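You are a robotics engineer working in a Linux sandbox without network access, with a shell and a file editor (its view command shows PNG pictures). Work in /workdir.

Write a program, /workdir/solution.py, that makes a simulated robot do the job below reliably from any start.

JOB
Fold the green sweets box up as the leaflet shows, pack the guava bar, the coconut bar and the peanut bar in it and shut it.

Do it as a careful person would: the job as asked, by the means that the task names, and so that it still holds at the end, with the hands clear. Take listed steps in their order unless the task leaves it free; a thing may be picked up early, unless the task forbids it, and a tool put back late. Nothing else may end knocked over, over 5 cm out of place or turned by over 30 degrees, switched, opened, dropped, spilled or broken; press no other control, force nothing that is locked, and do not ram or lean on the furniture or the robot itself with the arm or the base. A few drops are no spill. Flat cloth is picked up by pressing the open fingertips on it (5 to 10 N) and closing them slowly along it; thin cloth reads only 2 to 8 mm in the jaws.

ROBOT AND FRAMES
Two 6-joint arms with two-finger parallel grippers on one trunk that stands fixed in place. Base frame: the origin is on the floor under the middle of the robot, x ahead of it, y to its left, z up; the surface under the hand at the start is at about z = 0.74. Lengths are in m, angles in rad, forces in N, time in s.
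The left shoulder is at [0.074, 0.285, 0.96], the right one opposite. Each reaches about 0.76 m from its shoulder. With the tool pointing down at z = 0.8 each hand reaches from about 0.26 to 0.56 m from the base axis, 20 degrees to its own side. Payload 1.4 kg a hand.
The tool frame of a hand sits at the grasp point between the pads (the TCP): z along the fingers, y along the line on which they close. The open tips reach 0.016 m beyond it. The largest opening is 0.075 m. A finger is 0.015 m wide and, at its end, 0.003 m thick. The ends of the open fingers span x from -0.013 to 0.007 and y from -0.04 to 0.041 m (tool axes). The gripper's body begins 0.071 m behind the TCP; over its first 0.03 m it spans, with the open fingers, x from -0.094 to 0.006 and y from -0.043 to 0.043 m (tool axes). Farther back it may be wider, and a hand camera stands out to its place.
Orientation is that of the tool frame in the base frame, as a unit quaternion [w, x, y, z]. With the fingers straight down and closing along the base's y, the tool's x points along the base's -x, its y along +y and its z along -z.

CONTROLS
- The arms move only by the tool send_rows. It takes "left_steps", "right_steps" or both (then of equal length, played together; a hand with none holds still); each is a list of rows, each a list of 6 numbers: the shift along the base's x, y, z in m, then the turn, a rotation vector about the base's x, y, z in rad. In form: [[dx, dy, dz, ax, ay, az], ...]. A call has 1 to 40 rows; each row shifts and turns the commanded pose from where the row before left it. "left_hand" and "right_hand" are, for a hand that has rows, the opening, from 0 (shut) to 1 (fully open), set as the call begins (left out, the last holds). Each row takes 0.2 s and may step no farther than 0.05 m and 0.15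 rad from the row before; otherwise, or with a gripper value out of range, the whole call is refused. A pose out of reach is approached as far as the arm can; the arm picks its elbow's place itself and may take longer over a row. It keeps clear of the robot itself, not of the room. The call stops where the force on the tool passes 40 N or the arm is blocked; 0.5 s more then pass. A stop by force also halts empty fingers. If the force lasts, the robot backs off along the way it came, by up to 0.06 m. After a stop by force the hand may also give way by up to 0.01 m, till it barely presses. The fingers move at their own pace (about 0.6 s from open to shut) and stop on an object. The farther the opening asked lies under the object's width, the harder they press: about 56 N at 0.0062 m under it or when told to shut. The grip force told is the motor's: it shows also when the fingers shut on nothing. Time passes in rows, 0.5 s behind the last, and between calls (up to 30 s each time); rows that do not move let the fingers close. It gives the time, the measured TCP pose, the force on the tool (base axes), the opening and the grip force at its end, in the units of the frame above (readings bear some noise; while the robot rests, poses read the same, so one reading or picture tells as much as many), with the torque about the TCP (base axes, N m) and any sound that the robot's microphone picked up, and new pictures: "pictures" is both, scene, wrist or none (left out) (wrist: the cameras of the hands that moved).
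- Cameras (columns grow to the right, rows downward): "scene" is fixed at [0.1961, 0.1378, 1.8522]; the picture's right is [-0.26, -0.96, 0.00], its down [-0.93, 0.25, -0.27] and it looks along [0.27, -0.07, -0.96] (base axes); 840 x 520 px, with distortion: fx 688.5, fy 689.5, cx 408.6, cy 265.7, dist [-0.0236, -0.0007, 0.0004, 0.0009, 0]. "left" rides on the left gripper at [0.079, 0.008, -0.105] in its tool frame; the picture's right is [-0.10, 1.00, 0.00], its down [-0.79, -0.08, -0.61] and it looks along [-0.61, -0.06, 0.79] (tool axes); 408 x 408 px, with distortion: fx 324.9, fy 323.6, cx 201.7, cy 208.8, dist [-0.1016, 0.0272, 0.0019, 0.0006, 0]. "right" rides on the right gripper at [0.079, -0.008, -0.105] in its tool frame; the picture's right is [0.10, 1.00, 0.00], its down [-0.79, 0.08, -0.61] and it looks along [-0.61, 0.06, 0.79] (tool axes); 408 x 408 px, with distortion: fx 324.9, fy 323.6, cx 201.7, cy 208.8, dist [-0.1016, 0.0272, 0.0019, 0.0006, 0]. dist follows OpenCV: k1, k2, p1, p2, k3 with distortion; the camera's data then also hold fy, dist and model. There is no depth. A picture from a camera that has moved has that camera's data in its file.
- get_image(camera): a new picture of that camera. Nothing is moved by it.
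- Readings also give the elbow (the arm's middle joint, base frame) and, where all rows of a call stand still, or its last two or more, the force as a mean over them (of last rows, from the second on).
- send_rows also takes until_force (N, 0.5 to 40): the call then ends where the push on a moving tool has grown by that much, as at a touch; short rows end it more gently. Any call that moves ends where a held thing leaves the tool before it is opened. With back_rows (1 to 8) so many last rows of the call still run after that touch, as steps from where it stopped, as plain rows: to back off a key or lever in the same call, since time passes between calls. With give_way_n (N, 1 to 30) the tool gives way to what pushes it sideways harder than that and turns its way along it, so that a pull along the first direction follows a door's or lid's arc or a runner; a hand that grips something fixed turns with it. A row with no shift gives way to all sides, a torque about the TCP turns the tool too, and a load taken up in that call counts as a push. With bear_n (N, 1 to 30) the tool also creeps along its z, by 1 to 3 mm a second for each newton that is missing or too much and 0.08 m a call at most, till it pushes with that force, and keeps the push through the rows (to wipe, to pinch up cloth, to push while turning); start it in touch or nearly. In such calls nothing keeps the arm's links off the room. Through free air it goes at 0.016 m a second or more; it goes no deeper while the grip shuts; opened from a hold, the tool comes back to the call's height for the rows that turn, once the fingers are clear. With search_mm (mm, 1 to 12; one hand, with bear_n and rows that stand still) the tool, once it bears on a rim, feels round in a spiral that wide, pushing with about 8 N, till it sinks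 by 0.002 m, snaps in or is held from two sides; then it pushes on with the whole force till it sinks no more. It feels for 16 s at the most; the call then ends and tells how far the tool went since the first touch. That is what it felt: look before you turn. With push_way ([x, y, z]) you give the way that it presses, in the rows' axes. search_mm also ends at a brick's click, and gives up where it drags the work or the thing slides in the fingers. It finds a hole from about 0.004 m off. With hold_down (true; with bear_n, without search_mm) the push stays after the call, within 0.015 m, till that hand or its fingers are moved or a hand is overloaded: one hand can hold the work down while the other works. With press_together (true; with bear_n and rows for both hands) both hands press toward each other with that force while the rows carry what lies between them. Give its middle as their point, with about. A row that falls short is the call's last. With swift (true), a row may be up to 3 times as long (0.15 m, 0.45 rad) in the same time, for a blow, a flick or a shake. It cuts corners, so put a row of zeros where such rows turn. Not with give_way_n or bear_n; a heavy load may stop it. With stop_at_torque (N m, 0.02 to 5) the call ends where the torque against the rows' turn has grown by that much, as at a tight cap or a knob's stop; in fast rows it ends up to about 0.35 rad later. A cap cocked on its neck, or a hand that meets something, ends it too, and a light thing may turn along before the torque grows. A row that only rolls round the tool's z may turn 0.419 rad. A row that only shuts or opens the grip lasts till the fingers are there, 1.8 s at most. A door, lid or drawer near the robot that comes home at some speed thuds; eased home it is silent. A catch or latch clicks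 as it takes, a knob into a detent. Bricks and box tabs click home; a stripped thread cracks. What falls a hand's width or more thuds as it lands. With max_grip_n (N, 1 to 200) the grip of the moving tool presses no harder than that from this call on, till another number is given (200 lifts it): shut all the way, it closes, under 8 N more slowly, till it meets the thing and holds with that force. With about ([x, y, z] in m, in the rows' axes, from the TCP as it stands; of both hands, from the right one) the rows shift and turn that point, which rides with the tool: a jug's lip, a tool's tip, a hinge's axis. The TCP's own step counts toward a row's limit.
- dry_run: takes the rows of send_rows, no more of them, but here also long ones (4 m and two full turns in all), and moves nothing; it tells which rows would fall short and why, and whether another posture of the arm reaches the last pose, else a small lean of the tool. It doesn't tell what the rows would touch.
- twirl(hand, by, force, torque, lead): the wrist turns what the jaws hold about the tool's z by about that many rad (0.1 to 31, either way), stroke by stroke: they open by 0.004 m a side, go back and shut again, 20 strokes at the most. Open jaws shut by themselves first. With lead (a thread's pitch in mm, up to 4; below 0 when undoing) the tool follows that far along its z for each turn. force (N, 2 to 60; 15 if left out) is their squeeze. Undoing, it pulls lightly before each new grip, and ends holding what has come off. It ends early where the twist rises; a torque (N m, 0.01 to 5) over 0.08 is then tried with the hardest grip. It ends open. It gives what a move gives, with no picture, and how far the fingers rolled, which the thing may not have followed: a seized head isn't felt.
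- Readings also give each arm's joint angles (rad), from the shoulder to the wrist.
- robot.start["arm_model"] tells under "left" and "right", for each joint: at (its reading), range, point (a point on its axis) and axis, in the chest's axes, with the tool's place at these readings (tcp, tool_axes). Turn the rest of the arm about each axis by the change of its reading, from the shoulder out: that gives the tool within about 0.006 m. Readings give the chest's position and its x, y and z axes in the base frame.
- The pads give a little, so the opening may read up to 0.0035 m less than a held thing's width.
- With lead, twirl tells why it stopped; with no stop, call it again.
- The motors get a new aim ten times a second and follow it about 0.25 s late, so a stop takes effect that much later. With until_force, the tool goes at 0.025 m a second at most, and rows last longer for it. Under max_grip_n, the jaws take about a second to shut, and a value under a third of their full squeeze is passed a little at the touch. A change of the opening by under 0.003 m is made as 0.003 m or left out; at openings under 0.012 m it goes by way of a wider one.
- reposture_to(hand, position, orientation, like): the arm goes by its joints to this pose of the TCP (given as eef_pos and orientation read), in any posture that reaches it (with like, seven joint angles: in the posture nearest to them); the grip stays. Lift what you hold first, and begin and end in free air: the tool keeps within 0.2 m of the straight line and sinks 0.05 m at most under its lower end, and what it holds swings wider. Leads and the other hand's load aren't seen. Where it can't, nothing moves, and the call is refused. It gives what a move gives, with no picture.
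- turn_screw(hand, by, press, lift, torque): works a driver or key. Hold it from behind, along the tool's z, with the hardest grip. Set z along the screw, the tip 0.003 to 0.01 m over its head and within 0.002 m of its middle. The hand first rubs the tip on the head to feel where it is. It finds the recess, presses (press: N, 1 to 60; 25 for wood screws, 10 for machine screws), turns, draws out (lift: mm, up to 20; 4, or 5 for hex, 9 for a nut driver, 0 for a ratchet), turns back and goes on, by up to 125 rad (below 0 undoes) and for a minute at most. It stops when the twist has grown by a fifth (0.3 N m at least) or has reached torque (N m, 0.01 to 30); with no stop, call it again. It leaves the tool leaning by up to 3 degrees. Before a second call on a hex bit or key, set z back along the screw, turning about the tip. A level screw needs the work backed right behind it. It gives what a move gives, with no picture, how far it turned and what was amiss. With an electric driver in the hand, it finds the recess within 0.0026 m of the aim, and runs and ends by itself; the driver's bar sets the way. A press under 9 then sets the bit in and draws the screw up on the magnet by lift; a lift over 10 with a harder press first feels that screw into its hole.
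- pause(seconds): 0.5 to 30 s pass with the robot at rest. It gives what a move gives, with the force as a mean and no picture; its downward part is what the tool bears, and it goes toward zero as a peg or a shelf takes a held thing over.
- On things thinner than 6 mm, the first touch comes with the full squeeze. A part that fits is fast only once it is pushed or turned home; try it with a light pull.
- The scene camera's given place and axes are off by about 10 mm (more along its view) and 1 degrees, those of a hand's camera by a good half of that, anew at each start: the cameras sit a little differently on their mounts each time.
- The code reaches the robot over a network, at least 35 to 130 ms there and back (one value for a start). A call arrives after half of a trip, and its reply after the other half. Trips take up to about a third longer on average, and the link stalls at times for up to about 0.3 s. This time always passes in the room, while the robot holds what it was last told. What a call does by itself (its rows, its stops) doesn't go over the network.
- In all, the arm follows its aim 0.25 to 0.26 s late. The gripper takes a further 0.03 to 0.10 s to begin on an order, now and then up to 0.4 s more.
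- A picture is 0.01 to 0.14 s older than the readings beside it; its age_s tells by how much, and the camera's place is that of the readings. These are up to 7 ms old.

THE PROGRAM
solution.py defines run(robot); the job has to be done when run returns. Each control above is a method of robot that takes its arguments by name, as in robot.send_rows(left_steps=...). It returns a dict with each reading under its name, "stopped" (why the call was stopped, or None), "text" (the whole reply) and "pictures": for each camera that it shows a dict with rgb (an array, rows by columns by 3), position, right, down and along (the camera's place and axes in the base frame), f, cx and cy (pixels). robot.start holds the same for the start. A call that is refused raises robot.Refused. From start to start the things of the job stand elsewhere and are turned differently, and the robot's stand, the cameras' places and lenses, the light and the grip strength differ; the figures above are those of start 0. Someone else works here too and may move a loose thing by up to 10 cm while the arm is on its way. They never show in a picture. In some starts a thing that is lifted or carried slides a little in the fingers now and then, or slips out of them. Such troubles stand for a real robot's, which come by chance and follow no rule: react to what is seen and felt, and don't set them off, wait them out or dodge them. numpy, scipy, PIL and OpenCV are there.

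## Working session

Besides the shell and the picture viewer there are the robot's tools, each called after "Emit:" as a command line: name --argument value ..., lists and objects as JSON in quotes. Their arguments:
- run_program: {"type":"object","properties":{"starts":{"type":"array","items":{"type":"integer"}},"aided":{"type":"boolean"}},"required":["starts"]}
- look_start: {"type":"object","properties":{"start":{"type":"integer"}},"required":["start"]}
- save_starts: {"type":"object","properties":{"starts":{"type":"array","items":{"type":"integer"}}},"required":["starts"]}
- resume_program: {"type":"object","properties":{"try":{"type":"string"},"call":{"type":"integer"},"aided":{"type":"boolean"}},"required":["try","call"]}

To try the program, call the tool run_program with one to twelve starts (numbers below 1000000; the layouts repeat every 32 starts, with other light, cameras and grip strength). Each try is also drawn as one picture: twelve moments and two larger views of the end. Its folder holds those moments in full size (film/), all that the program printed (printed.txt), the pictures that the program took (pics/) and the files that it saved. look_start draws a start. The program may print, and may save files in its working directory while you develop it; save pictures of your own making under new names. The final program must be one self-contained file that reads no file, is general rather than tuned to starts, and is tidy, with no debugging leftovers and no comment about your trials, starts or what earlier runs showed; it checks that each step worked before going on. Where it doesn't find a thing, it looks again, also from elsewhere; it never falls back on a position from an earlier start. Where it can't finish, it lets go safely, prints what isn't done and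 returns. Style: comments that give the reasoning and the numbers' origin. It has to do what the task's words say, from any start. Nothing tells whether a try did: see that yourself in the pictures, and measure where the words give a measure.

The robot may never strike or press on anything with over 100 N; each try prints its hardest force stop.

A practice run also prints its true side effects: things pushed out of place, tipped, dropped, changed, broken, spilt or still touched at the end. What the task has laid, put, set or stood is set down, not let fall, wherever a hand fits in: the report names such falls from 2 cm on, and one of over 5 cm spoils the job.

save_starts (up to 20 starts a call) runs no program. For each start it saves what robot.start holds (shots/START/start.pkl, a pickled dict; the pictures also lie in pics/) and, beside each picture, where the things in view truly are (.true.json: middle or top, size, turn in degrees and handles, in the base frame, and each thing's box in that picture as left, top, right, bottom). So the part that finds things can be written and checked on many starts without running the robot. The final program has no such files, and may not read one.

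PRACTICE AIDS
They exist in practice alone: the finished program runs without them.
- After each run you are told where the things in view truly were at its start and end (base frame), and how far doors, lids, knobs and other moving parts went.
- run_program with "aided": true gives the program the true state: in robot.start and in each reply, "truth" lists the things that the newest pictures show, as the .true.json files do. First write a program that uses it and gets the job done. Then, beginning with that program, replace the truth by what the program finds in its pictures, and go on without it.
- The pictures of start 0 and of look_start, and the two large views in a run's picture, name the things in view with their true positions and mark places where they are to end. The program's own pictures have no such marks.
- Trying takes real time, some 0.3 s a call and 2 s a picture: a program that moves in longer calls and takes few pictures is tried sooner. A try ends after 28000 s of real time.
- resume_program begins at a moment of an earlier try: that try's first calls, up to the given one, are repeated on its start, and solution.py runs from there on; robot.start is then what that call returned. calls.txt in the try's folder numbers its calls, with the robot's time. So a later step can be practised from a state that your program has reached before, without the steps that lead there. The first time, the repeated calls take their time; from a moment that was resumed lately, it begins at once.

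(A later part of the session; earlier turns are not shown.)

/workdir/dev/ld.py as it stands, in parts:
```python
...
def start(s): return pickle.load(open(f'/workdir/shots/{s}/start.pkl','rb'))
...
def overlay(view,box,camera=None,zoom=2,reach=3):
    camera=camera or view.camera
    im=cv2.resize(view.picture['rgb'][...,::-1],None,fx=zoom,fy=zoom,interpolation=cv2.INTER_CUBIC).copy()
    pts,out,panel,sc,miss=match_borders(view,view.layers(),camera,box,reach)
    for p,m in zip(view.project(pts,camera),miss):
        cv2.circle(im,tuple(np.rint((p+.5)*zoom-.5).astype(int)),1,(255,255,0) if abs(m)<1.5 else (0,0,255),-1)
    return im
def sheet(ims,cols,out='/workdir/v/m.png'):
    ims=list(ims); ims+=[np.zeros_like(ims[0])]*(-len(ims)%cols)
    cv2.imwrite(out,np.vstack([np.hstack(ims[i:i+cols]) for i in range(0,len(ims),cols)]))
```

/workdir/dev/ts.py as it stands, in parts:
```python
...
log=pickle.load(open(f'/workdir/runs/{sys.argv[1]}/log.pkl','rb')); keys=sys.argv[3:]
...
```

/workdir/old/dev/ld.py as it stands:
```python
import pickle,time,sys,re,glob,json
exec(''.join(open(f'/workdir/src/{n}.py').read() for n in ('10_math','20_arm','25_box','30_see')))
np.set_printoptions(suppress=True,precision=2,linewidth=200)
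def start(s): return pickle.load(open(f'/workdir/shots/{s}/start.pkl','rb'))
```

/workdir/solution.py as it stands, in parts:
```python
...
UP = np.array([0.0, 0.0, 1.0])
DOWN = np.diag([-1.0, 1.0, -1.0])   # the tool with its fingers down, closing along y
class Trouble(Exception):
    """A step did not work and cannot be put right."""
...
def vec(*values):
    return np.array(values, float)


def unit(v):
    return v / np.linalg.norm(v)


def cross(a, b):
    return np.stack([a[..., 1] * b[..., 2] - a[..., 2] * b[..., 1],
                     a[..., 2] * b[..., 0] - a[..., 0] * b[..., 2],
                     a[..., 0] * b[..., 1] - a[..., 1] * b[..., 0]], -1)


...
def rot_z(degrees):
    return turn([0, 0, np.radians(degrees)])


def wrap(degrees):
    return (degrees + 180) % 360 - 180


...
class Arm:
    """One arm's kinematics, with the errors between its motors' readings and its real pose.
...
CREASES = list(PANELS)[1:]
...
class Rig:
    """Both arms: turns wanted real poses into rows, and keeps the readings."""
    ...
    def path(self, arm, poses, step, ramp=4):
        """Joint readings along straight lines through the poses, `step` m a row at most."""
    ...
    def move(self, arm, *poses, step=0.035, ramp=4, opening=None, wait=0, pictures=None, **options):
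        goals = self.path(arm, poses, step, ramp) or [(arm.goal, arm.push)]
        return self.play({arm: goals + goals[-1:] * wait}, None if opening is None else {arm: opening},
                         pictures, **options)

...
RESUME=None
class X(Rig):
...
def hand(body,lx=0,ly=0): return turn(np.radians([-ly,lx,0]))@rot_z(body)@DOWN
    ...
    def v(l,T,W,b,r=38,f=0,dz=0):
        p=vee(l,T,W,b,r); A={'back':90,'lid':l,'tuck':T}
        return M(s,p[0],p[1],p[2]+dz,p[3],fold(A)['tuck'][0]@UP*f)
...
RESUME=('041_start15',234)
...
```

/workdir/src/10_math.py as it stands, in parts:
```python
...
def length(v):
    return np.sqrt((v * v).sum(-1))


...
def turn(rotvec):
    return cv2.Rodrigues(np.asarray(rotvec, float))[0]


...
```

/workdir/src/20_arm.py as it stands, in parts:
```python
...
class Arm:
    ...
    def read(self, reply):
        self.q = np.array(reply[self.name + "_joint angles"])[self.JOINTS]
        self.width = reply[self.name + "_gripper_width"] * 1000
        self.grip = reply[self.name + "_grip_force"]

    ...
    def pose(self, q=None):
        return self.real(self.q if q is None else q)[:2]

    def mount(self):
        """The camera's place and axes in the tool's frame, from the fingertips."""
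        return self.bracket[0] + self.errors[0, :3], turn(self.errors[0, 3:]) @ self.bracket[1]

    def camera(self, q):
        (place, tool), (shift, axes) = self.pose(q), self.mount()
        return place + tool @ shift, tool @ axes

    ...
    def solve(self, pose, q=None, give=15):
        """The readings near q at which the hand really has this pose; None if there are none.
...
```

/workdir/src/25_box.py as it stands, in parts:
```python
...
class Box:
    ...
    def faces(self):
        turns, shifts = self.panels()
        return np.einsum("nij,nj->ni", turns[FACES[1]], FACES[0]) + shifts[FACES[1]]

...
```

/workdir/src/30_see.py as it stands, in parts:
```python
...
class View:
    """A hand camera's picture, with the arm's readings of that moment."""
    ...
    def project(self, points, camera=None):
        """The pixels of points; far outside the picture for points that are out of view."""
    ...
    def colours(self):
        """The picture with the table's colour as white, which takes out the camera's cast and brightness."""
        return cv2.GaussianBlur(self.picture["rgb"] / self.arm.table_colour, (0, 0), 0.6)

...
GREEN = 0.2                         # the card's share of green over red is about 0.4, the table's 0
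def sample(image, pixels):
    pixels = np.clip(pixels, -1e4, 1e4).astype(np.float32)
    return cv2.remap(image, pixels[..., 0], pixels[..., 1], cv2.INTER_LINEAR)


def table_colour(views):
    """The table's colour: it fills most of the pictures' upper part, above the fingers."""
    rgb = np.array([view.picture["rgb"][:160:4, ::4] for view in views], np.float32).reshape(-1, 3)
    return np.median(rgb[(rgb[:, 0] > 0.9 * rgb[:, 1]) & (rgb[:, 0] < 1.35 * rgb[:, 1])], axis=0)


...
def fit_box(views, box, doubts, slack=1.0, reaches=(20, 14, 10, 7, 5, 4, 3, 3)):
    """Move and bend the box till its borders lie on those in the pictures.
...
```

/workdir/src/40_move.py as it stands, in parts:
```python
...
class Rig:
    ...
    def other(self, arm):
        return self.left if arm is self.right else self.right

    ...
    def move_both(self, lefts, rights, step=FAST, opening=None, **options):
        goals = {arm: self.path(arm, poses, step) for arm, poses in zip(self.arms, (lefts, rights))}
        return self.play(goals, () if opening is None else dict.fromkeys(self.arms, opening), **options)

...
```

```bash
cd /workdir; cat >> src/30_see.py <<'E'
CELL = 4                            # mm; maps of the table reach from x = 0 to 900 and from y = -700 to 700
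CELLS = np.mgrid[0:900:CELL, -700:700:CELL, 0:1].transpose(1, 2, 3, 0)[:, :, 0].astype(float)


def cell_of(points):
    """The map's row and column under points, as an index."""
    cells = np.rint((points[..., :2] - CELLS[0, 0, :2]) / CELL).astype(int)
    return np.clip(cells[..., 0], 0, CELLS.shape[0] - 1), np.clip(cells[..., 1], 0, CELLS.shape[1] - 1)


def from_above(view, image, height=0):
    """A map of the image, as if all that it shows lay at this height."""
    return sample(image, view.project(CELLS + UP * height))


def search_box(views, box, yaws):
    """Of all places on the table and these turns, those at which the box's faces are seen green best."""
    points, layers = Box(0, 0, 0, box.angles).faces()[::2], [view.layers() for view in views]
    levels, rim, maps = 16 * np.rint(points[:, 2] / 16), 80, {}
    for level in set(levels):
        seen = np.array([from_above(view, layer, level) for view, layer in zip(views, layers)])
        votes = (seen[..., 2] * np.where(seen[..., 1] > GREEN, 1, -1)).sum(0) / (seen[..., 2].sum(0) + 0.3)
        maps[level] = np.pad(votes.astype(np.float32), rim)
    rows, columns = CELLS.shape[:2]
    best = -np.inf, box
    for yaw in yaws:
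        cells = np.rint(points @ rot_z(yaw).T / CELL).astype(int) + rim
        score = sum(maps[level][i:i + rows, j:j + columns] for (i, j, _), level in zip(cells, levels))
        if score.max() > best[0]:
            best = score.max(), Box(*CELLS.reshape(-1, 3)[score.argmax(), :2], yaw, box.angles)
    return best[1]


E
cat > src/32_calibrate.py <<'E'
# ---------------------------------------------------------------- calibrating the arms

# The corners of the open fingertips that a hand's camera sees, from the gripper's given sizes.
SEEN_TIPS = np.array([(6, -39.2, 0), (6, 39.2, 0)])


def find_fingertips(views):
    """Pixels of the two open fingers' ends. They are dark in every picture; the ground behind changes."""
    stack = np.array([view.picture["rgb"].max(2) for view in views], np.float32)
    image = cv2.GaussianBlur(np.percentile(stack, 75, axis=0), (0, 0), 0.6)
    tips, zoom = [], 4
    for column in (63, 245):        # windows round where the camera's given place puts the tips
        window = cv2.resize(image[135:245, column:column + 90], None, fx=zoom, fy=zoom)
        dark, light = np.percentile(window[-60:], 15), np.median(window[:100])
        for _ in range(2):
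            labels = cv2.connectedComponents((window < (dark + light) / 2).astype(np.uint8))[1]
            rows, columns = np.nonzero(labels == np.bincount(labels[-1], minlength=2)[1:].argmax() + 1)
            if not len(rows):
                raise Trouble("the fingertips do not show in the pictures")
            top, middle = max(rows.min(), 5 * zoom), columns[rows <= rows.min() + 3 * zoom].mean()
            light = np.median(window[top - 5 * zoom:top - 2 * zoom, max(0, int(middle) - 8):int(middle) + 8])
        tips.append((column + (middle + 0.5) / zoom - 0.5, 135 + top / zoom - 0.5))
    return np.array(tips)


class Sighting:
    """The flat blank as one camera saw it: its size is known, so it tells where that camera really was."""

    def __init__(self, view, guess):
        reaches = (48, 36, 26, 18, 12, 8, 5, 4, 3, 3)
        box, share, count, covariance, _ = fit_box([view], guess, {}, 0, reaches)
        self.view, self.good = view, share > 0.6 and count > 70
        place, axes = view.camera
        self.local = axes.T @ (box.place - place), axes.T @ box.axes
        # Play in the joints adds about 0.8 mm and 0.2 degrees at the fingertips.
        play = np.diag([0.8] * 3 + [0.003] * 3)
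        play[:3, 3:] = cross(np.eye(3), box.place - view.arm.pose(view.q)[0]).T * 0.003
        self.weights = np.linalg.inv(np.linalg.cholesky(covariance * 0.5 + play @ play.T))


def calibrate(arms, sets, tips):
    """Fit the arms' errors to sets of sightings, each with the rough (x, y, turn) of the blank that it shows.

    Returns the blanks' true spots, and for each set the share of its sightings that agree with them.
    """
    # The sheet's figures: cameras within 6 mm and 0.6 degrees of their places, hands within a few degrees.
    spread = np.array([(5, 5, 5, 0.008, 0.008, 0.008), (0.02, 0.04, 0.04, 0.06, 0.025, 0.025),
                       (1e-4, 0.002, 0.002, 0.006, 0.006, 1e-4)])
    guesses = np.array([spot for spot, _ in sets])
    groups = [[(number, s) for number, (_, sightings) in enumerate(sets) for s in sightings if s.view.arm is arm]
              for arm in arms]
    if not all(groups):
        raise Trouble("a hand's camera has not seen the blank")

    def misses(x):
        spots = guesses + x[36:].reshape(-1, 3) * (10, 10, 1)
        priors, sighted = [x[:36]], []
        for arm, errors, group in zip(arms, x[:36].reshape(2, 3, 6), groups):
            arm.errors = errors * spread
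            priors.append((group[0][1].view.project(SEEN_TIPS, arm.mount()) - tips[arm]).ravel() / 0.7)
            spot = spots[[number for number, _ in group]]
            place, axes = arm.camera(np.array([s.view.q for _, s in group]))
            place = place + np.einsum("nij,nj->ni", axes, [s.local[0] for _, s in group])
            axes = axes @ np.array([s.local[1] for _, s in group])
            twist = Rotation.from_matrix(axes) * Rotation.from_rotvec(-np.radians(spot[:, 2:]) * UP)
            off = np.hstack([place - spot * (1, 1, 0), twist.as_rotvec()])
            sighted.append(np.einsum("nij,nj->ni", [s.weights for _, s in group], off))
        return np.concatenate(priors), np.vstack(sighted), spots

    x = np.r_[np.ravel([arm.errors / spread for arm in arms]), np.zeros(guesses.size)]
    for scale in (np.inf, 12, 6, 4):
        # A sighting that disagrees with the rest counts for less and less.
        trust = 1 / np.sqrt(1 + (length(misses(x)[1])[:, None] / scale) ** 2)
        x = least_squares(lambda x: np.r_[(m := misses(x))[0], (m[1] * trust).ravel()], x, max_nfev=5).x
    _, sighted, spots = misses(x)
    numbers = np.array([number for group in groups for number, _ in group])
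    return spots, [np.mean(length(sighted[numbers == number]) < 8) for number in range(len(sets))]


E
cat > dev/wrap.py <<'E'


# ================================================================ development wrapper
import pickle, time, zlib, traceback
np.set_printoptions(suppress=True,precision=1,linewidth=200)
def _pack(r):
    r=dict(r); r['pictures']={k:{**p,'rgb':cv2.imencode('.png',p['rgb'])[1]} for k,p in (r.get('pictures') or {}).items() if k!='scene'}; return r
def _unpack(r):
    r=dict(r); r['pictures']={k:{**p,'rgb':cv2.imdecode(p['rgb'],1)} for k,p in r['pictures'].items()}; return r
class EndOfLog(BaseException): pass
class Tap:
    """Logs every call; replays the first calls of an earlier log."""
    def __init__(s,robot,old=None):
        s.robot=robot; s.old=old or []; s.log=[s.old[0] if old else _pack(robot.start)]; s.start=_unpack(s.log[0])
        s.Refused=robot.Refused if robot else KeyboardInterrupt; s.A={}; s.T={}; s.note(s.start); s.warned=0
    @property
    def n(s): return len(s.log)-1
    @property
    def live(s): return len(s.log)>=len(s.old) or not s.robot
    def note(s,r):
        s.last=r
        for t in r.get('truth',[]):
            if 'now' in t and t['name'][17:] in LONG: s.A[LONG[t['name'][17:]]]=t['now']
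            elif 'centre' in t: s.T[t['name']]=t
    def send_rows(s,**k):
        if len(s.log)<len(s.old):
            r=s.old[len(s.log)]
            same=all(key in r['call'] and (np.shape(v)==np.shape(r['call'][key])) and (isinstance(v,str) or np.allclose(v,r['call'][key],atol=1e-3)) for key,v in k.items())
            if not same and s.warned<3: s.warned+=1; print('REPLAY DIFFERS at',len(s.log))
            if 'pictures' in k and not r['pictures']: raise EndOfLog()
        elif not s.robot: raise EndOfLog()
        else:
            r=_pack(s.robot.send_rows(**k)); r['call']=k
            if r['stopped'] or 'short by' in r['text']: print(len(s.log),'STOP',[l[:170] for l in r['text'].split('\n') if 'short by' in l or 'stopped in' in l])
            if r.get('heard'): print(len(s.log),'heard',r['heard'])
        s.log.append(r); r=_unpack(r); s.note(r); return r
LONG={'front wall':'front','back wall':'back','lid':'lid','tuck flap':'tuck'}
for s_,n_ in ((1,'right'),(-1,'left')):
    LONG|={f'{n_} outer wall':('outer',s_),f'{n_} wall top':('top',s_),f'{n_} inner wall':('inner',s_),f'{n_} front ear':('front ear',s_),f'{n_} back ear':('back ear',s_),f'{n_} lid wing':('wing',s_)}
def short(k): return k[0].upper() if isinstance(k,str) else ('R' if k[1]>0 else 'L')+''.join(w[0] for w in k[0].split()).upper()
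def fmt(A,lim=2.5): return ' '.join(f'{short(k)}{A[k]:.0f}' for k in CREASES if abs(A.get(k,0))>lim)
def true_spot(tap,name='green sweets box'):
    t=tap.T.get(name); return None if t is None else vec(t['centre'][0]*1000,t['centre'][1]*1000,t['yaw'])
_run=run
def run(robot):
    global TAP
    old=pickle.load(open(f'/workdir/runs/{RESUME[0]}/log.pkl','rb'))[:RESUME[1]+1] if RESUME else None
    TAP=Tap(robot,old)
    try: _run(TAP)
    except EndOfLog: print('end of log')
    except Exception: traceback.print_exc(limit=-4,file=__import__('sys').stdout)
    finally:
        if robot: pickle.dump(TAP.log,open('log.pkl','wb')); print('calls',TAP.n,'t',TAP.last['t'])
E
cat > dev/build.sh <<'E'
#!/bin/bash
# build.sh final | build.sh [extra.py] [RUN CALL]
cd /workdir
if [ "$1" = final ]; then cat src/*.py > solution.py; exit; fi
X=""; if [[ "$1" == *.py ]]; then X=$1; shift; fi
{ cat src/*.py; [ -n "$X" ] && cat $X; if [ -n "$1" ]; then echo "RESUME=('$1',$2)"; else echo "RESUME=None"; fi; cat dev/wrap.py dev/hooks.py; } > solution.py
python -c "import ast;ast.parse(open('solution.py').read())"
E
chmod +x dev/build.sh; touch dev/hooks.py
cat > dev/x1.py <<'E'
def run(robot):
    rig=Rig(robot); views=[]
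    for x,y,lean in ((250,130,8),(250,380,8),(380,380,-10),(380,130,-10)):
        views+=rig.move_both(*[[pose((x,y*a.side,250),hand(0,lean))] for a in rig.arms],opening=75,look=True,wait=1)
    for a in rig.arms: a.table_colour=table_colour([v for v in views if v.arm is a])
    box=search_box(views,Box(0,0,0),range(0,360,4)); print(box.spot,true_spot(TAP))
    for a in rig.arms:
        for body,lx,ly,d in ((0,0,10,300),(-50,-10,15,280),(50,0,25,280),(-20,-25,30,260)):
            H=hand(body*a.side,lx,ly*a.side); shift,axes=a.mount()
            p=box.place+box.axes@vec(0,40,0)-H@(shift+d*axes@unit(vec(0,-.25,1)))
            for back in (0,40,80,120,160):
                pp=pose(p+unit(a.points[0]-p)*[back,back,0],H)
                if a.solve(pp[:2],give=8) is not None and pp[0][0]<450: break
            else: print('no',a.name,body); continue
            o=rig.other(a)
            try: rig.play({a:rig.path(a,[pp]),o:rig.path(o,[pose((300,(420 if abs(pp[0][1]-420*o.side)>300 else 500)*o.side,250),DOWN)])},look=True,wait=1)
            except Trouble as e: print(e)
        rig.move(a,pose((300,420*a.side,250),DOWN))
E
python - <<'E'
p='/workdir/src/20_arm.py'; s=open(p).read()
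open(p,'w').write(s)
E
dev/build.sh dev/x1.py
```

```text
(no output)
```

Emit:
run_program --starts '[33,46]' --aided true

```text
start 33: the program ran to its end; ended at 46 s after 14 calls; force stops 0; side effects: none; picture: runs/046_start33/film.png
truly, at the start (base frame, m): green sweets box middle [0.397, -0.125, 0.741], turned -85.0 degrees; guava bar middle [0.289, 0.051, 0.748], turned -112.0 degrees; green sweets box inside top [0.401, -0.125, 0.743], turned -85.0 degrees; coconut bar middle [0.457, -0.449, 0.748], turned -177.0 degrees; peanut bar middle [0.494, 0.129, 0.748], turned 110.0 degrees; green sweets box right front ear middle [0.32, -0.237, 0.741], turned to -0.0 degrees (shut 90.0, open 0.0); green sweets box right outer wall middle [0.407, -0.239, 0.741], turned to -0.0 degrees (shut 90.0, open 0.0); green sweets box right wall top middle [0.41, -0.274, 0.741], turned to 0.0 degrees (shut 90.0, open 0.0); green sweets box front wall middle [0.31, -0.133, 0.741], turned to 0.0 degrees (shut 90.0, open 0.0); green sweets box right inner wall middle [0.413, -0.308, 0.741], turned to 0.0 degrees (shut 90.0, open 0.0); green sweets box right back ear middle [0.492, -0.222, 0.741], turned to 0.0 degrees (shut 90.0, open 0.0); green sweets box back wall middle [0.485, -0.117, 0.741], turned to -0.0 degrees (shut 90.0, open 0.0); green sweets box left front ear middle [0.301, -0.028, 0.741], turned to -0.0 degrees (shut 90.0, open 0.0); green sweets box left outer wall middle [0.387, -0.01, 0.741], turned to -0.0 degrees (shut 90.0, open 0.0); green sweets box right lid wing middle [0.579, -0.205, 0.741], turned to 0.0 degrees (shut 90.0, open 0.0); green sweets box left wall top middle [0.384, 0.024, 0.741], turned to 0.0 degrees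 (shut 90.0, open 0.0)
truly, at the end (base frame, m): green sweets box middle [0.397, -0.125, 0.741], turned -85.0 degrees; guava bar middle [0.289, 0.051, 0.748], turned -112.0 degrees; green sweets box inside top [0.401, -0.125, 0.743], turned -85.0 degrees; coconut bar middle [0.457, -0.449, 0.748], turned -177.0 degrees; peanut bar middle [0.494, 0.129, 0.748], turned 110.0 degrees; green sweets box right inner wall middle [0.413, -0.308, 0.741], turned to 0.0 degrees (shut 90.0, open 0.0); green sweets box right wall top middle [0.41, -0.274, 0.741], turned to 0.0 degrees (shut 90.0, open 0.0); green sweets box right front ear middle [0.32, -0.237, 0.741], turned to -0.0 degrees (shut 90.0, open 0.0); green sweets box right outer wall middle [0.407, -0.239, 0.741], turned to -0.0 degrees (shut 90.0, open 0.0); green sweets box right back ear middle [0.492, -0.222, 0.741], turned to 0.0 degrees (shut 90.0, open 0.0); green sweets box front wall middle [0.31, -0.133, 0.741], turned to 0.0 degrees (shut 90.0, open 0.0); green sweets box right lid wing middle [0.579, -0.205, 0.741], turned to 0.0 degrees (shut 90.0, open 0.0); green sweets box back wall middle [0.485, -0.117, 0.741], turned to -0.0 degrees (shut 90.0, open 0.0)
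truly, parts that move: green sweets box right front ear turns from 90 (shut) to 0 (open) degrees: -0 at the start, -0 to -0 on the way, -0 at the end; green sweets box right outer wall turns from 90 (shut) to 0 (open) degrees: -0 at the start, -0 to -0 on the way, -0 at the end; green sweets box right wall top turns from 90 (shut) to 0 (open) degrees: 0 at the start, 0 to 0 on the way, 0 at the end; green sweets box front wall turns from 90 (shut) to 0 (open) degrees: 0 at the start, 0 to 0 on the way, 0 at the end; green sweets box right inner wall turns from 90 (shut) to 0 (open) degrees: 0 at the start, 0 to 0 on the way, 0 at the end; green sweets box right back ear turns from 90 (shut) to 0 (open) degrees: 0 at the start, 0 to 0 on the way, 0 at the end; green sweets box back wall turns from 90 (shut) to 0 (open) degrees: -0 at the start, -0 to -0 on the way, -0 at the end; green sweets box left front ear turns from 90 (shut) to 0 (open) degrees: -0 at the start, -0 to -0 on the way, -0 at the end
[ 400. -132.  -84.] [ 397. -125.  -85.]
calls 14 t 46.1

start 46: the program ran to its end; ended at 45 s after 14 calls; force stops 0; side effects: none; picture: runs/046_start46/film.png
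truly, at the start (base frame, m): green sweets box middle [0.419, -0.032, 0.741], turned -101.0 degrees; guava bar middle [0.322, 0.165, 0.748], turned -11.0 degrees; green sweets box inside top [0.422, -0.033, 0.743], turned -101.0 degrees; coconut bar middle [0.444, -0.407, 0.748], turned 122.0 degrees; peanut bar middle [0.597, 0.099, 0.748], turned -7.0 degrees; green sweets box right wall top middle [0.391, -0.18, 0.741], turned to 0.0 degrees (shut 90.0, open 0.0); green sweets box left front ear middle [0.353, 0.087, 0.741], turned to -0.0 degrees (shut 90.0, open 0.0); green sweets box right outer wall middle [0.397, -0.146, 0.741], turned to -0.0 degrees (shut 90.0, open 0.0); green sweets box right inner wall middle [0.385, -0.213, 0.741], turned to 0.0 degrees (shut 90.0, open 0.0); green sweets box right front ear middle [0.314, -0.12, 0.741], turned to -0.0 degrees (shut 90.0, open 0.0); green sweets box front wall middle [0.332, -0.016, 0.741], turned to 0.0 degrees (shut 90.0, open 0.0); green sweets box left outer wall middle [0.44, 0.081, 0.741], turned to -0.0 degrees (shut 90.0, open 0.0); green sweets box right back ear middle [0.484, -0.152, 0.741], turned to 0.0 degrees (shut 90.0, open 0.0); green sweets box left wall top middle [0.446, 0.115, 0.741], turned to 0.0 degrees (shut 90.0, open 0.0); green sweets box left inner wall middle [0.452, 0.149, 0.741], turned to 0.0 degrees (shut 90.0, open 0.0); green sweets box back wall middle [0.505, -0.049, 0.741], turned to -0.0 degrees (shut 90.0, open 0.0)
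truly, at the end (base frame, m): green sweets box middle [0.419, -0.032, 0.741], turned -101.0 degrees; guava bar middle [0.322, 0.165, 0.748], turned -11.0 degrees; green sweets box inside top [0.422, -0.033, 0.743], turned -101.0 degrees; coconut bar middle [0.444, -0.407, 0.748], turned 122.0 degrees; peanut bar middle [0.597, 0.099, 0.748], turned -7.0 degrees; green sweets box right inner wall middle [0.385, -0.213, 0.741], turned to 0.0 degrees (shut 90.0, open 0.0); green sweets box right wall top middle [0.391, -0.18, 0.741], turned to 0.0 degrees (shut 90.0, open 0.0); green sweets box right outer wall middle [0.397, -0.146, 0.741], turned to -0.0 degrees (shut 90.0, open 0.0); green sweets box right front ear middle [0.314, -0.12, 0.741], turned to -0.0 degrees (shut 90.0, open 0.0); green sweets box left inner wall middle [0.452, 0.149, 0.741], turned to 0.0 degrees (shut 90.0, open 0.0); green sweets box right back ear middle [0.484, -0.152, 0.741], turned to 0.0 degrees (shut 90.0, open 0.0); green sweets box left front ear middle [0.353, 0.087, 0.741], turned to -0.0 degrees (shut 90.0, open 0.0); green sweets box left wall top middle [0.446, 0.115, 0.741], turned to 0.0 degrees (shut 90.0, open 0.0)
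truly, parts that move: green sweets box right wall top turns from 90 (shut) to 0 (open) degrees: 0 at the start, 0 to 0 on the way, 0 at the end; green sweets box left front ear turns from 90 (shut) to 0 (open) degrees: -0 at the start, -0 to -0 on the way, -0 at the end; green sweets box right outer wall turns from 90 (shut) to 0 (open) degrees: -0 at the start, -0 to -0 on the way, -0 at the end; green sweets box right inner wall turns from 90 (shut) to 0 (open) degrees: 0 at the start, 0 to 0 on the way, 0 at the end; green sweets box right front ear turns from 90 (shut) to 0 (open) degrees: -0 at the start, -0 to -0 on the way, -0 at the end; green sweets box front wall turns from 90 (shut) to 0 (open) degrees: 0 at the start, 0 to 0 on the way, 0 at the end; green sweets box left outer wall turns from 90 (shut) to 0 (open) degrees: -0 at the start, -0 to -0 on the way, -0 at the end; green sweets box right back ear turns from 90 (shut) to 0 (open) degrees: 0 at the start, 0 to 0 on the way, 0 at the end
[ 412.  -32. -100.] [ 419.  -32. -101.]
calls 14 t 45.2
```

```bash
cd /workdir; cat >> dev/ld.py <<'E'
def load(run):
    """arms, and (call, View) of every picture of a logged run"""
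    log=pickle.load(open(glob.glob(f'/workdir/runs/{run}*/log.pkl')[0],'rb')); arms=[Arm(h,log[0]) for h in ('left','right')]; V=[]
    for i,r in enumerate(log[1:],1):
        for a in arms:
            a.read(r); p=r['pictures'].get(a.name)
            if p: V.append((i,View(a,{**p,'rgb':cv2.imdecode(p['rgb'],1)})))
    for a in arms: a.table_colour=table_colour([v for i,v in V if v.arm is a][:4])
    return log,arms,V
def truths(log):
    T={}
    for r in log:
        for t in r.get('truth',[]):
            if 'centre' in t and 'yaw' in t and 'now' not in t: T[t['name']]=vec(t['centre'][0]*1000,t['centre'][1]*1000,t['yaw'])
    return T
E
cat > dev/t2.py <<'E'
exec(open('/workdir/dev/ld.py').read())
for run in sys.argv[1:]:
    log,arms,V=load(run); views=[v for i,v in V]; t0=time.time()
    box=search_box(views[:8],Box(0,0,0),range(0,360,4)); t1=time.time()
    S=[Sighting(v,box) for v in views]; t2=time.time()
    tips={a:find_fingertips([v for v in views if v.arm is a]) for a in arms}
    spots,agree=calibrate(arms,[(box.spot,[s for s in S if s.good])],tips); t3=time.time()
    print(run,''.join(s.view.arm.name[0] if s.good else '.' for s in S),spots,agree,truths(log)['green sweets box'],'%.1f %.1f %.1f'%(t1-t0,t2-t1,t3-t2))
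    for a in arms: print('  ',a.errors[0,:3],np.degrees(a.errors[0,3:]),np.degrees(a.errors[1]),a.errors[2]*1e3)
    box=Box(*spots[0])
sheet([overlay(v,box,zoom=1) for v in views[:20]],5)
E
python dev/t2.py 046_start33 046_start46
```

```text
046_start33 lr.r.rlrlrlrlrlr.r.r.r.r [[ 378.4 -136.7  -86.4]] [np.float64(1.0)] [ 397. -125.  -85.] 1.5 3.5 2.6
   [-2.1  1.1 12.2] [-0.7  0.2 -0.5] [ 1.9  0.3 -1.   2.9  1.5  3. ] [-0.  -1.  -0.9 -0.5 -0.9  0. ]
   [-10.9  -4.2  17.5] [ 0.4 -1.1  0.3] [-2.  -1.9  1.5  3.4 -0.5 -3.6] [-0.   0.1  0.6  3.7  7.  -0. ]
046_start46 lrl..rlrlrlrlrlr.r.r.r.r [[ 410.1  -40.3 -101.8]] [np.float64(1.0)] [ 419.  -32. -101.] 1.5 3.6 2.3
   [ 3.8 -2.1  3. ] [-0.1 -0.3 -0.1] [ 1.4 -0.9 -0.3  0.4  1.2  1.9] [ 0.  -0.5  0.2 -1.5  1.2  0. ]
   [ 3.5 -1.5  4.6] [-0.3 -1.  -0.1] [-1.1 -1.2  0.8  2.3  0.6  0.7] [-0.  -0.7  0.   2.7  3.1  0. ]
```

View /workdir/v/m.png

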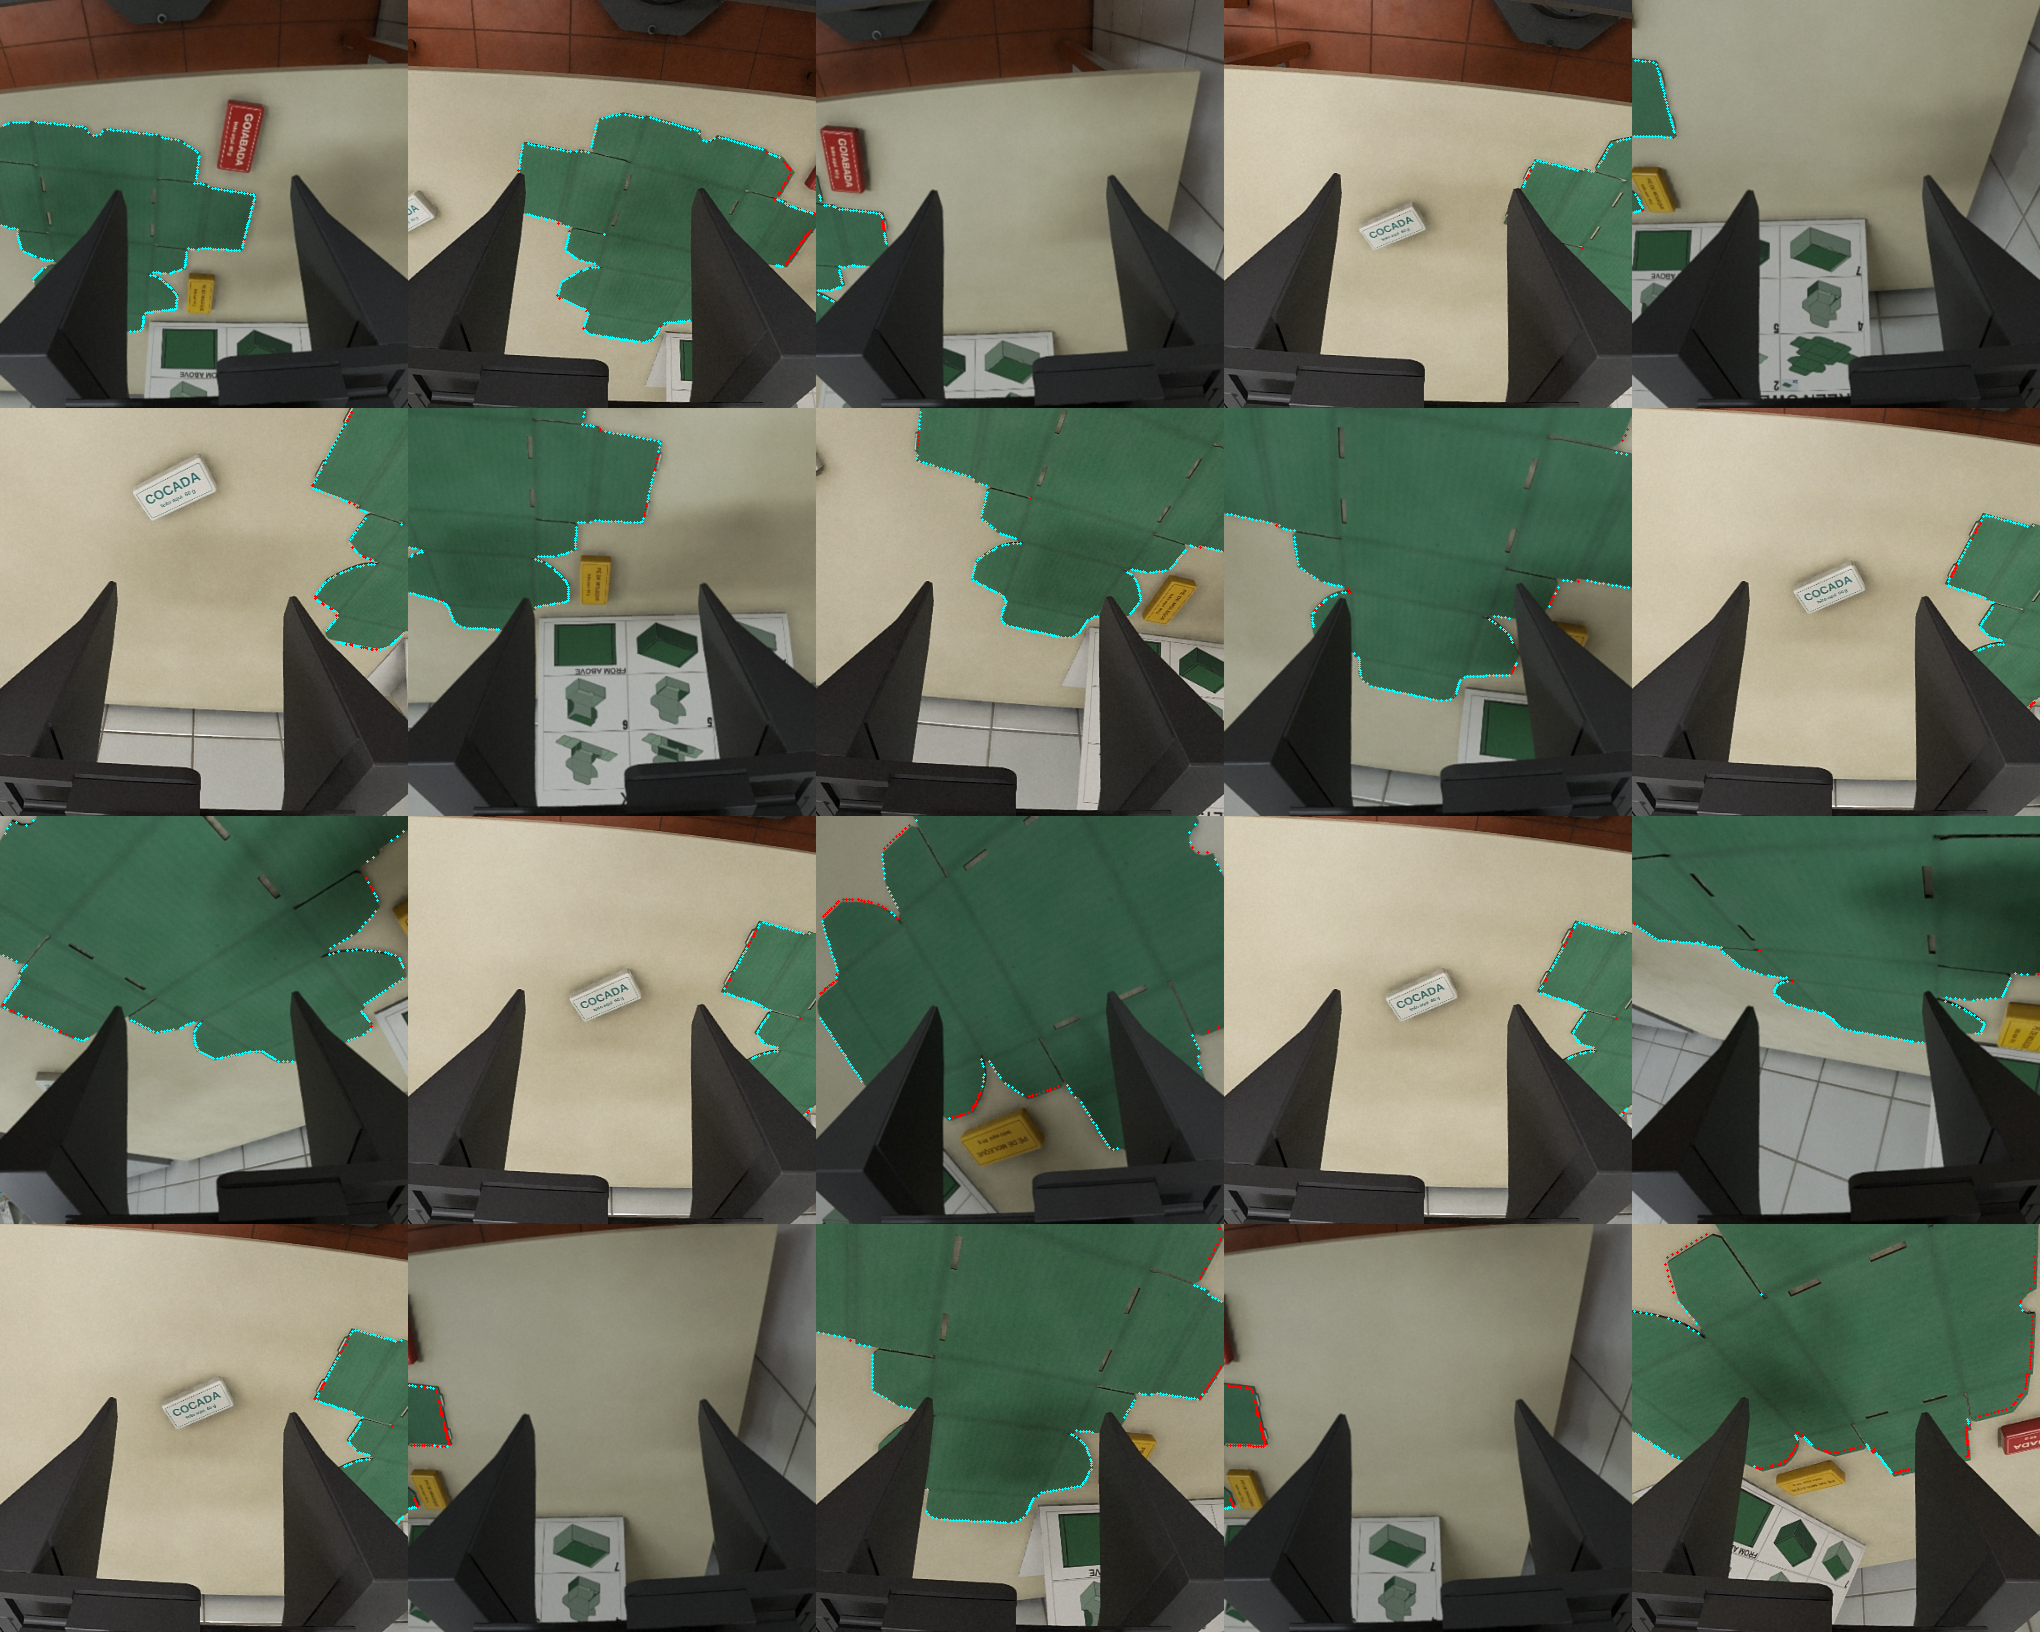

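```bash
cd /workdir; cat > /tmp/a.py <<'E'
exec(open('/workdir/dev/ld.py').read())
ims=[]
for run in ('046_start33','046_start46'):
    log,arms,V=load(run)
    for a in arms:
        vs=[v for i,v in V if v.arm is a]; t=find_fingertips(vs); print(t.ravel(),vs[0].project(SEEN_TIPS,a.mount()).ravel(),a.bracket[0],vs[0].picture['f'])
        im=cv2.resize(vs[1].picture['rgb'][130:250,60:350,::-1],None,fx=3,fy=3,interpolation=cv2.INTER_CUBIC).copy()
        for p in t: cv2.circle(im,tuple(np.rint((p-[60,130]+.5)*3-.5).astype(int)),2,(0,0,255),-1)
        ims.append(im)
sheet(ims,2)
E
python /tmp/a.py
```

```text
[ 98.1 193.5 292.2 177.2] [113.6 180.2 292.3 165.2] [  79.2    7.5 -120.8] 324.9
[114.9 162.  323.7 179.2] [112.9 168.  291.6 183. ] [  80.1   -8.  -120. ] 324.9
[117.3 189.2 295.6 174.5] [113.2 180.7 290.4 166. ] [  79.9    7.9 -121.6] 324.9
[111.5 172.5 293.  187.8] [111.2 165.7 290.3 180.9] [  79.3   -7.3 -120.4] 324.9
```

View /workdir/v/m.png

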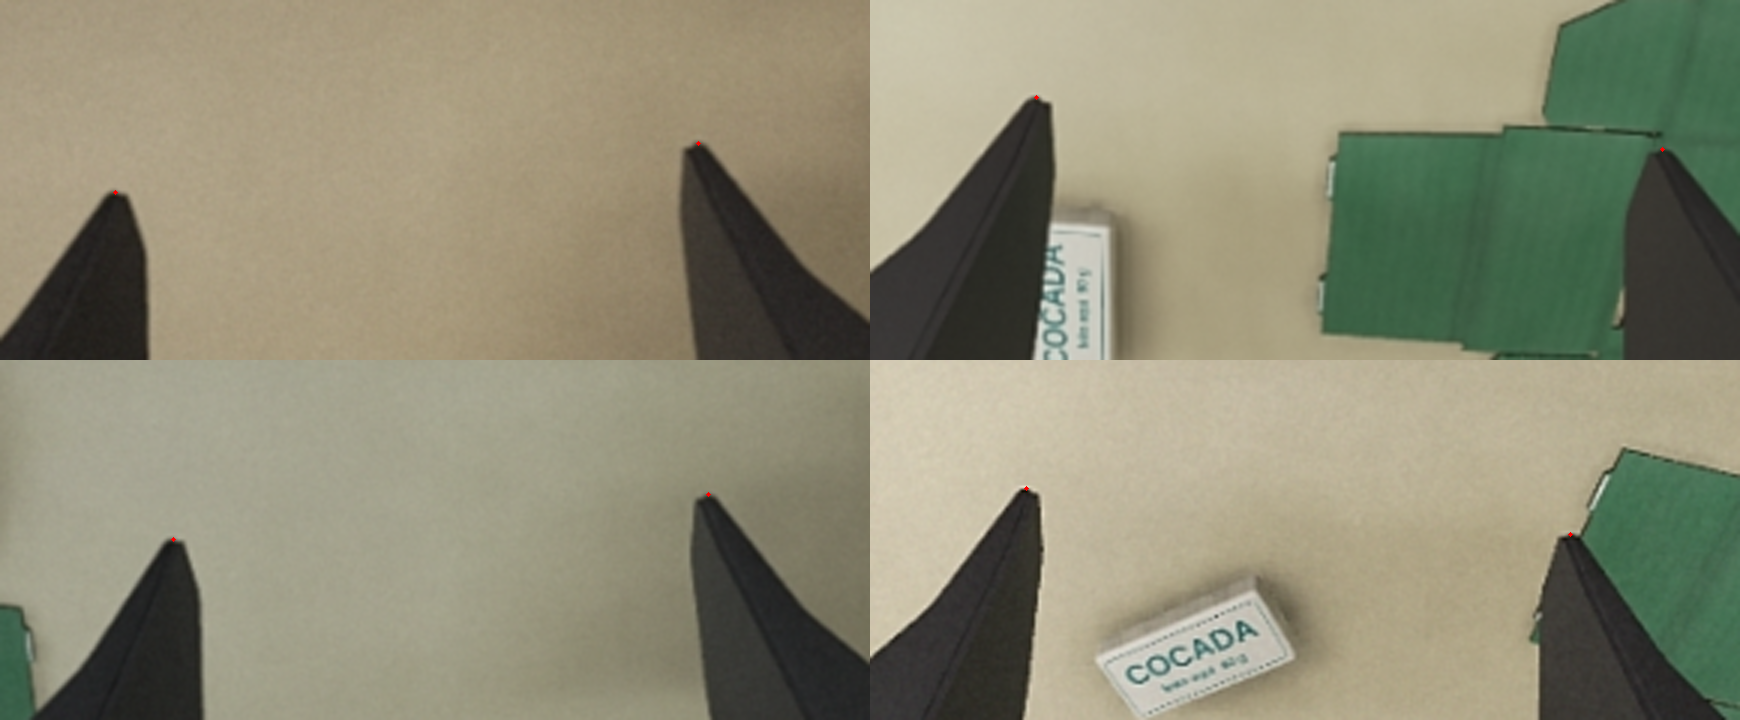

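```bash
cd /workdir; python - <<'E'
p='/workdir/src/32_calibrate.py'; s=open(p).read()
s=s.replace('''    for column in (63, 245):        # windows round where the camera's given place puts the tips
        window = cv2.resize(image[135:245, column:column + 90], None, fx=zoom, fy=zoom)''','''    for column in (40, 218):        # wide windows round where the camera's given place puts the tips
        window = cv2.resize(image[110:270, column:column + 150], None, fx=zoom, fy=zoom)''').replace('135 + top','110 + top')
s=s.replace('''cameras within 6 mm and 0.6 degrees of their places, hands within a few degrees.''','''cameras off by 6 mm (more along their view) and 0.6 degrees, hands by a few degrees.''').replace('(5, 5, 5, 0.008','(6, 6, 12, 0.01').replace('0.01, 0.008, 0.008)','0.01, 0.01, 0.01)')
open(p,'w').write(s)
p='/workdir/src/20_arm.py'; s=open(p).read()
s=s.replace('''        return self.bracket[0] + self.errors[0, :3], turn(self.errors[0, 3:]) @ self.bracket[1]''','''        place, axes = self.bracket
        return place + axes @ self.errors[0, :3], axes @ turn(self.errors[0, 3:])''')
open(p,'w').write(s)
E
python dev/t2.py 046_start33 046_start46
cat > /tmp/a.py <<'E'
exec(open('/workdir/dev/ld.py').read())
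ims=[]
for s in range(32):
    S=start(s)
    for h in ('left','right'):
        a=Arm(h,S); v=View(a,S['pictures'][h]); T=json.load(open(f'shots/{s}/pics/000_{h}.true.json'))['things']
        for t in T:
            if t['name']=='coconut bar':
                a.table_colour=table_colour([v]); c=v.colours(); k=[k for k in t if 'box' in k or 'pic' in k][0]; l,tp,r,b=t[k]; cx,cy=int((l+r)/2),int((tp+b)/2)
                f=(c[...,2]-c[...,1])/(c[...,2]+c[...,1]); g=(c[...,2]-c[...,0])/(c[...,2]+c[...,0])
                def crop(im): return cv2.getRectSubPix(im,(150,150),(cx,cy))
                gr=lambda f:cv2.cvtColor(np.clip(128+f*1000,0,255).astype(np.uint8),cv2.COLOR_GRAY2BGR)
                ims.append(np.hstack([crop(v.picture['rgb'][...,::-1].copy()),crop(gr(f)),crop(gr(g))]))
print(len(ims)); sheet(ims[:24],4)
E
python /tmp/a.py
```

```text
046_start33 lr.r.rlrlrlrlrlr.r.r.r.r [[ 378.5 -136.7  -86.4]] [np.float64(1.0)] [ 397. -125.  -85.] 1.6 3.4 2.1
   [ 1.1 -5.9 11. ] [0.2 0.9 0. ] [ 1.8  0.2 -1.   2.9  1.4  3. ] [-0.  -0.9 -0.9 -0.1 -0.7 -0. ]
   [-5.1 -2.6 20.4] [-1.1 -0.6 -0.1] [-2.  -1.8  1.4  3.5 -0.5 -3.7] [0.  0.  0.6 3.9 6.9 0. ]
046_start46 lrl..rlrlrlrlrlr.r.r.r.r [[ 410.1  -40.2 -101.7]] [np.float64(1.0)] [ 419.  -32. -101.] 1.7 4.0 2.4
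   [-2.4 -4.8  0.3] [-0.3  0.1  0.1] [ 1.4 -1.  -0.3  0.4  1.2  1.9] [-0.  -0.5  0.2 -1.4  1.1  0. ]
   [-1.2 -5.8  1.4] [-1.1  0.2  0. ] [-1.1 -1.1  0.7  2.3  0.6  0.7] [ 0.  -0.7  0.   2.6  2.9  0. ]Traceback (most recent call last):
  File "/tmp/a.py", line 9, in <module>
    a.table_colour=table_colour([v]); c=v.colours(); k=[k for k in t if 'box' in k or 'pic' in k][0]; l,tp,r,b=t[k]; cx,cy=int((l+r)/2),int((tp+b)/2)
                                                       ~~~~~~~~~~~~~~~~~~~~~~~~~~~~~~~~~~~~~~~~~~^^^
IndexError: list index out of range
```

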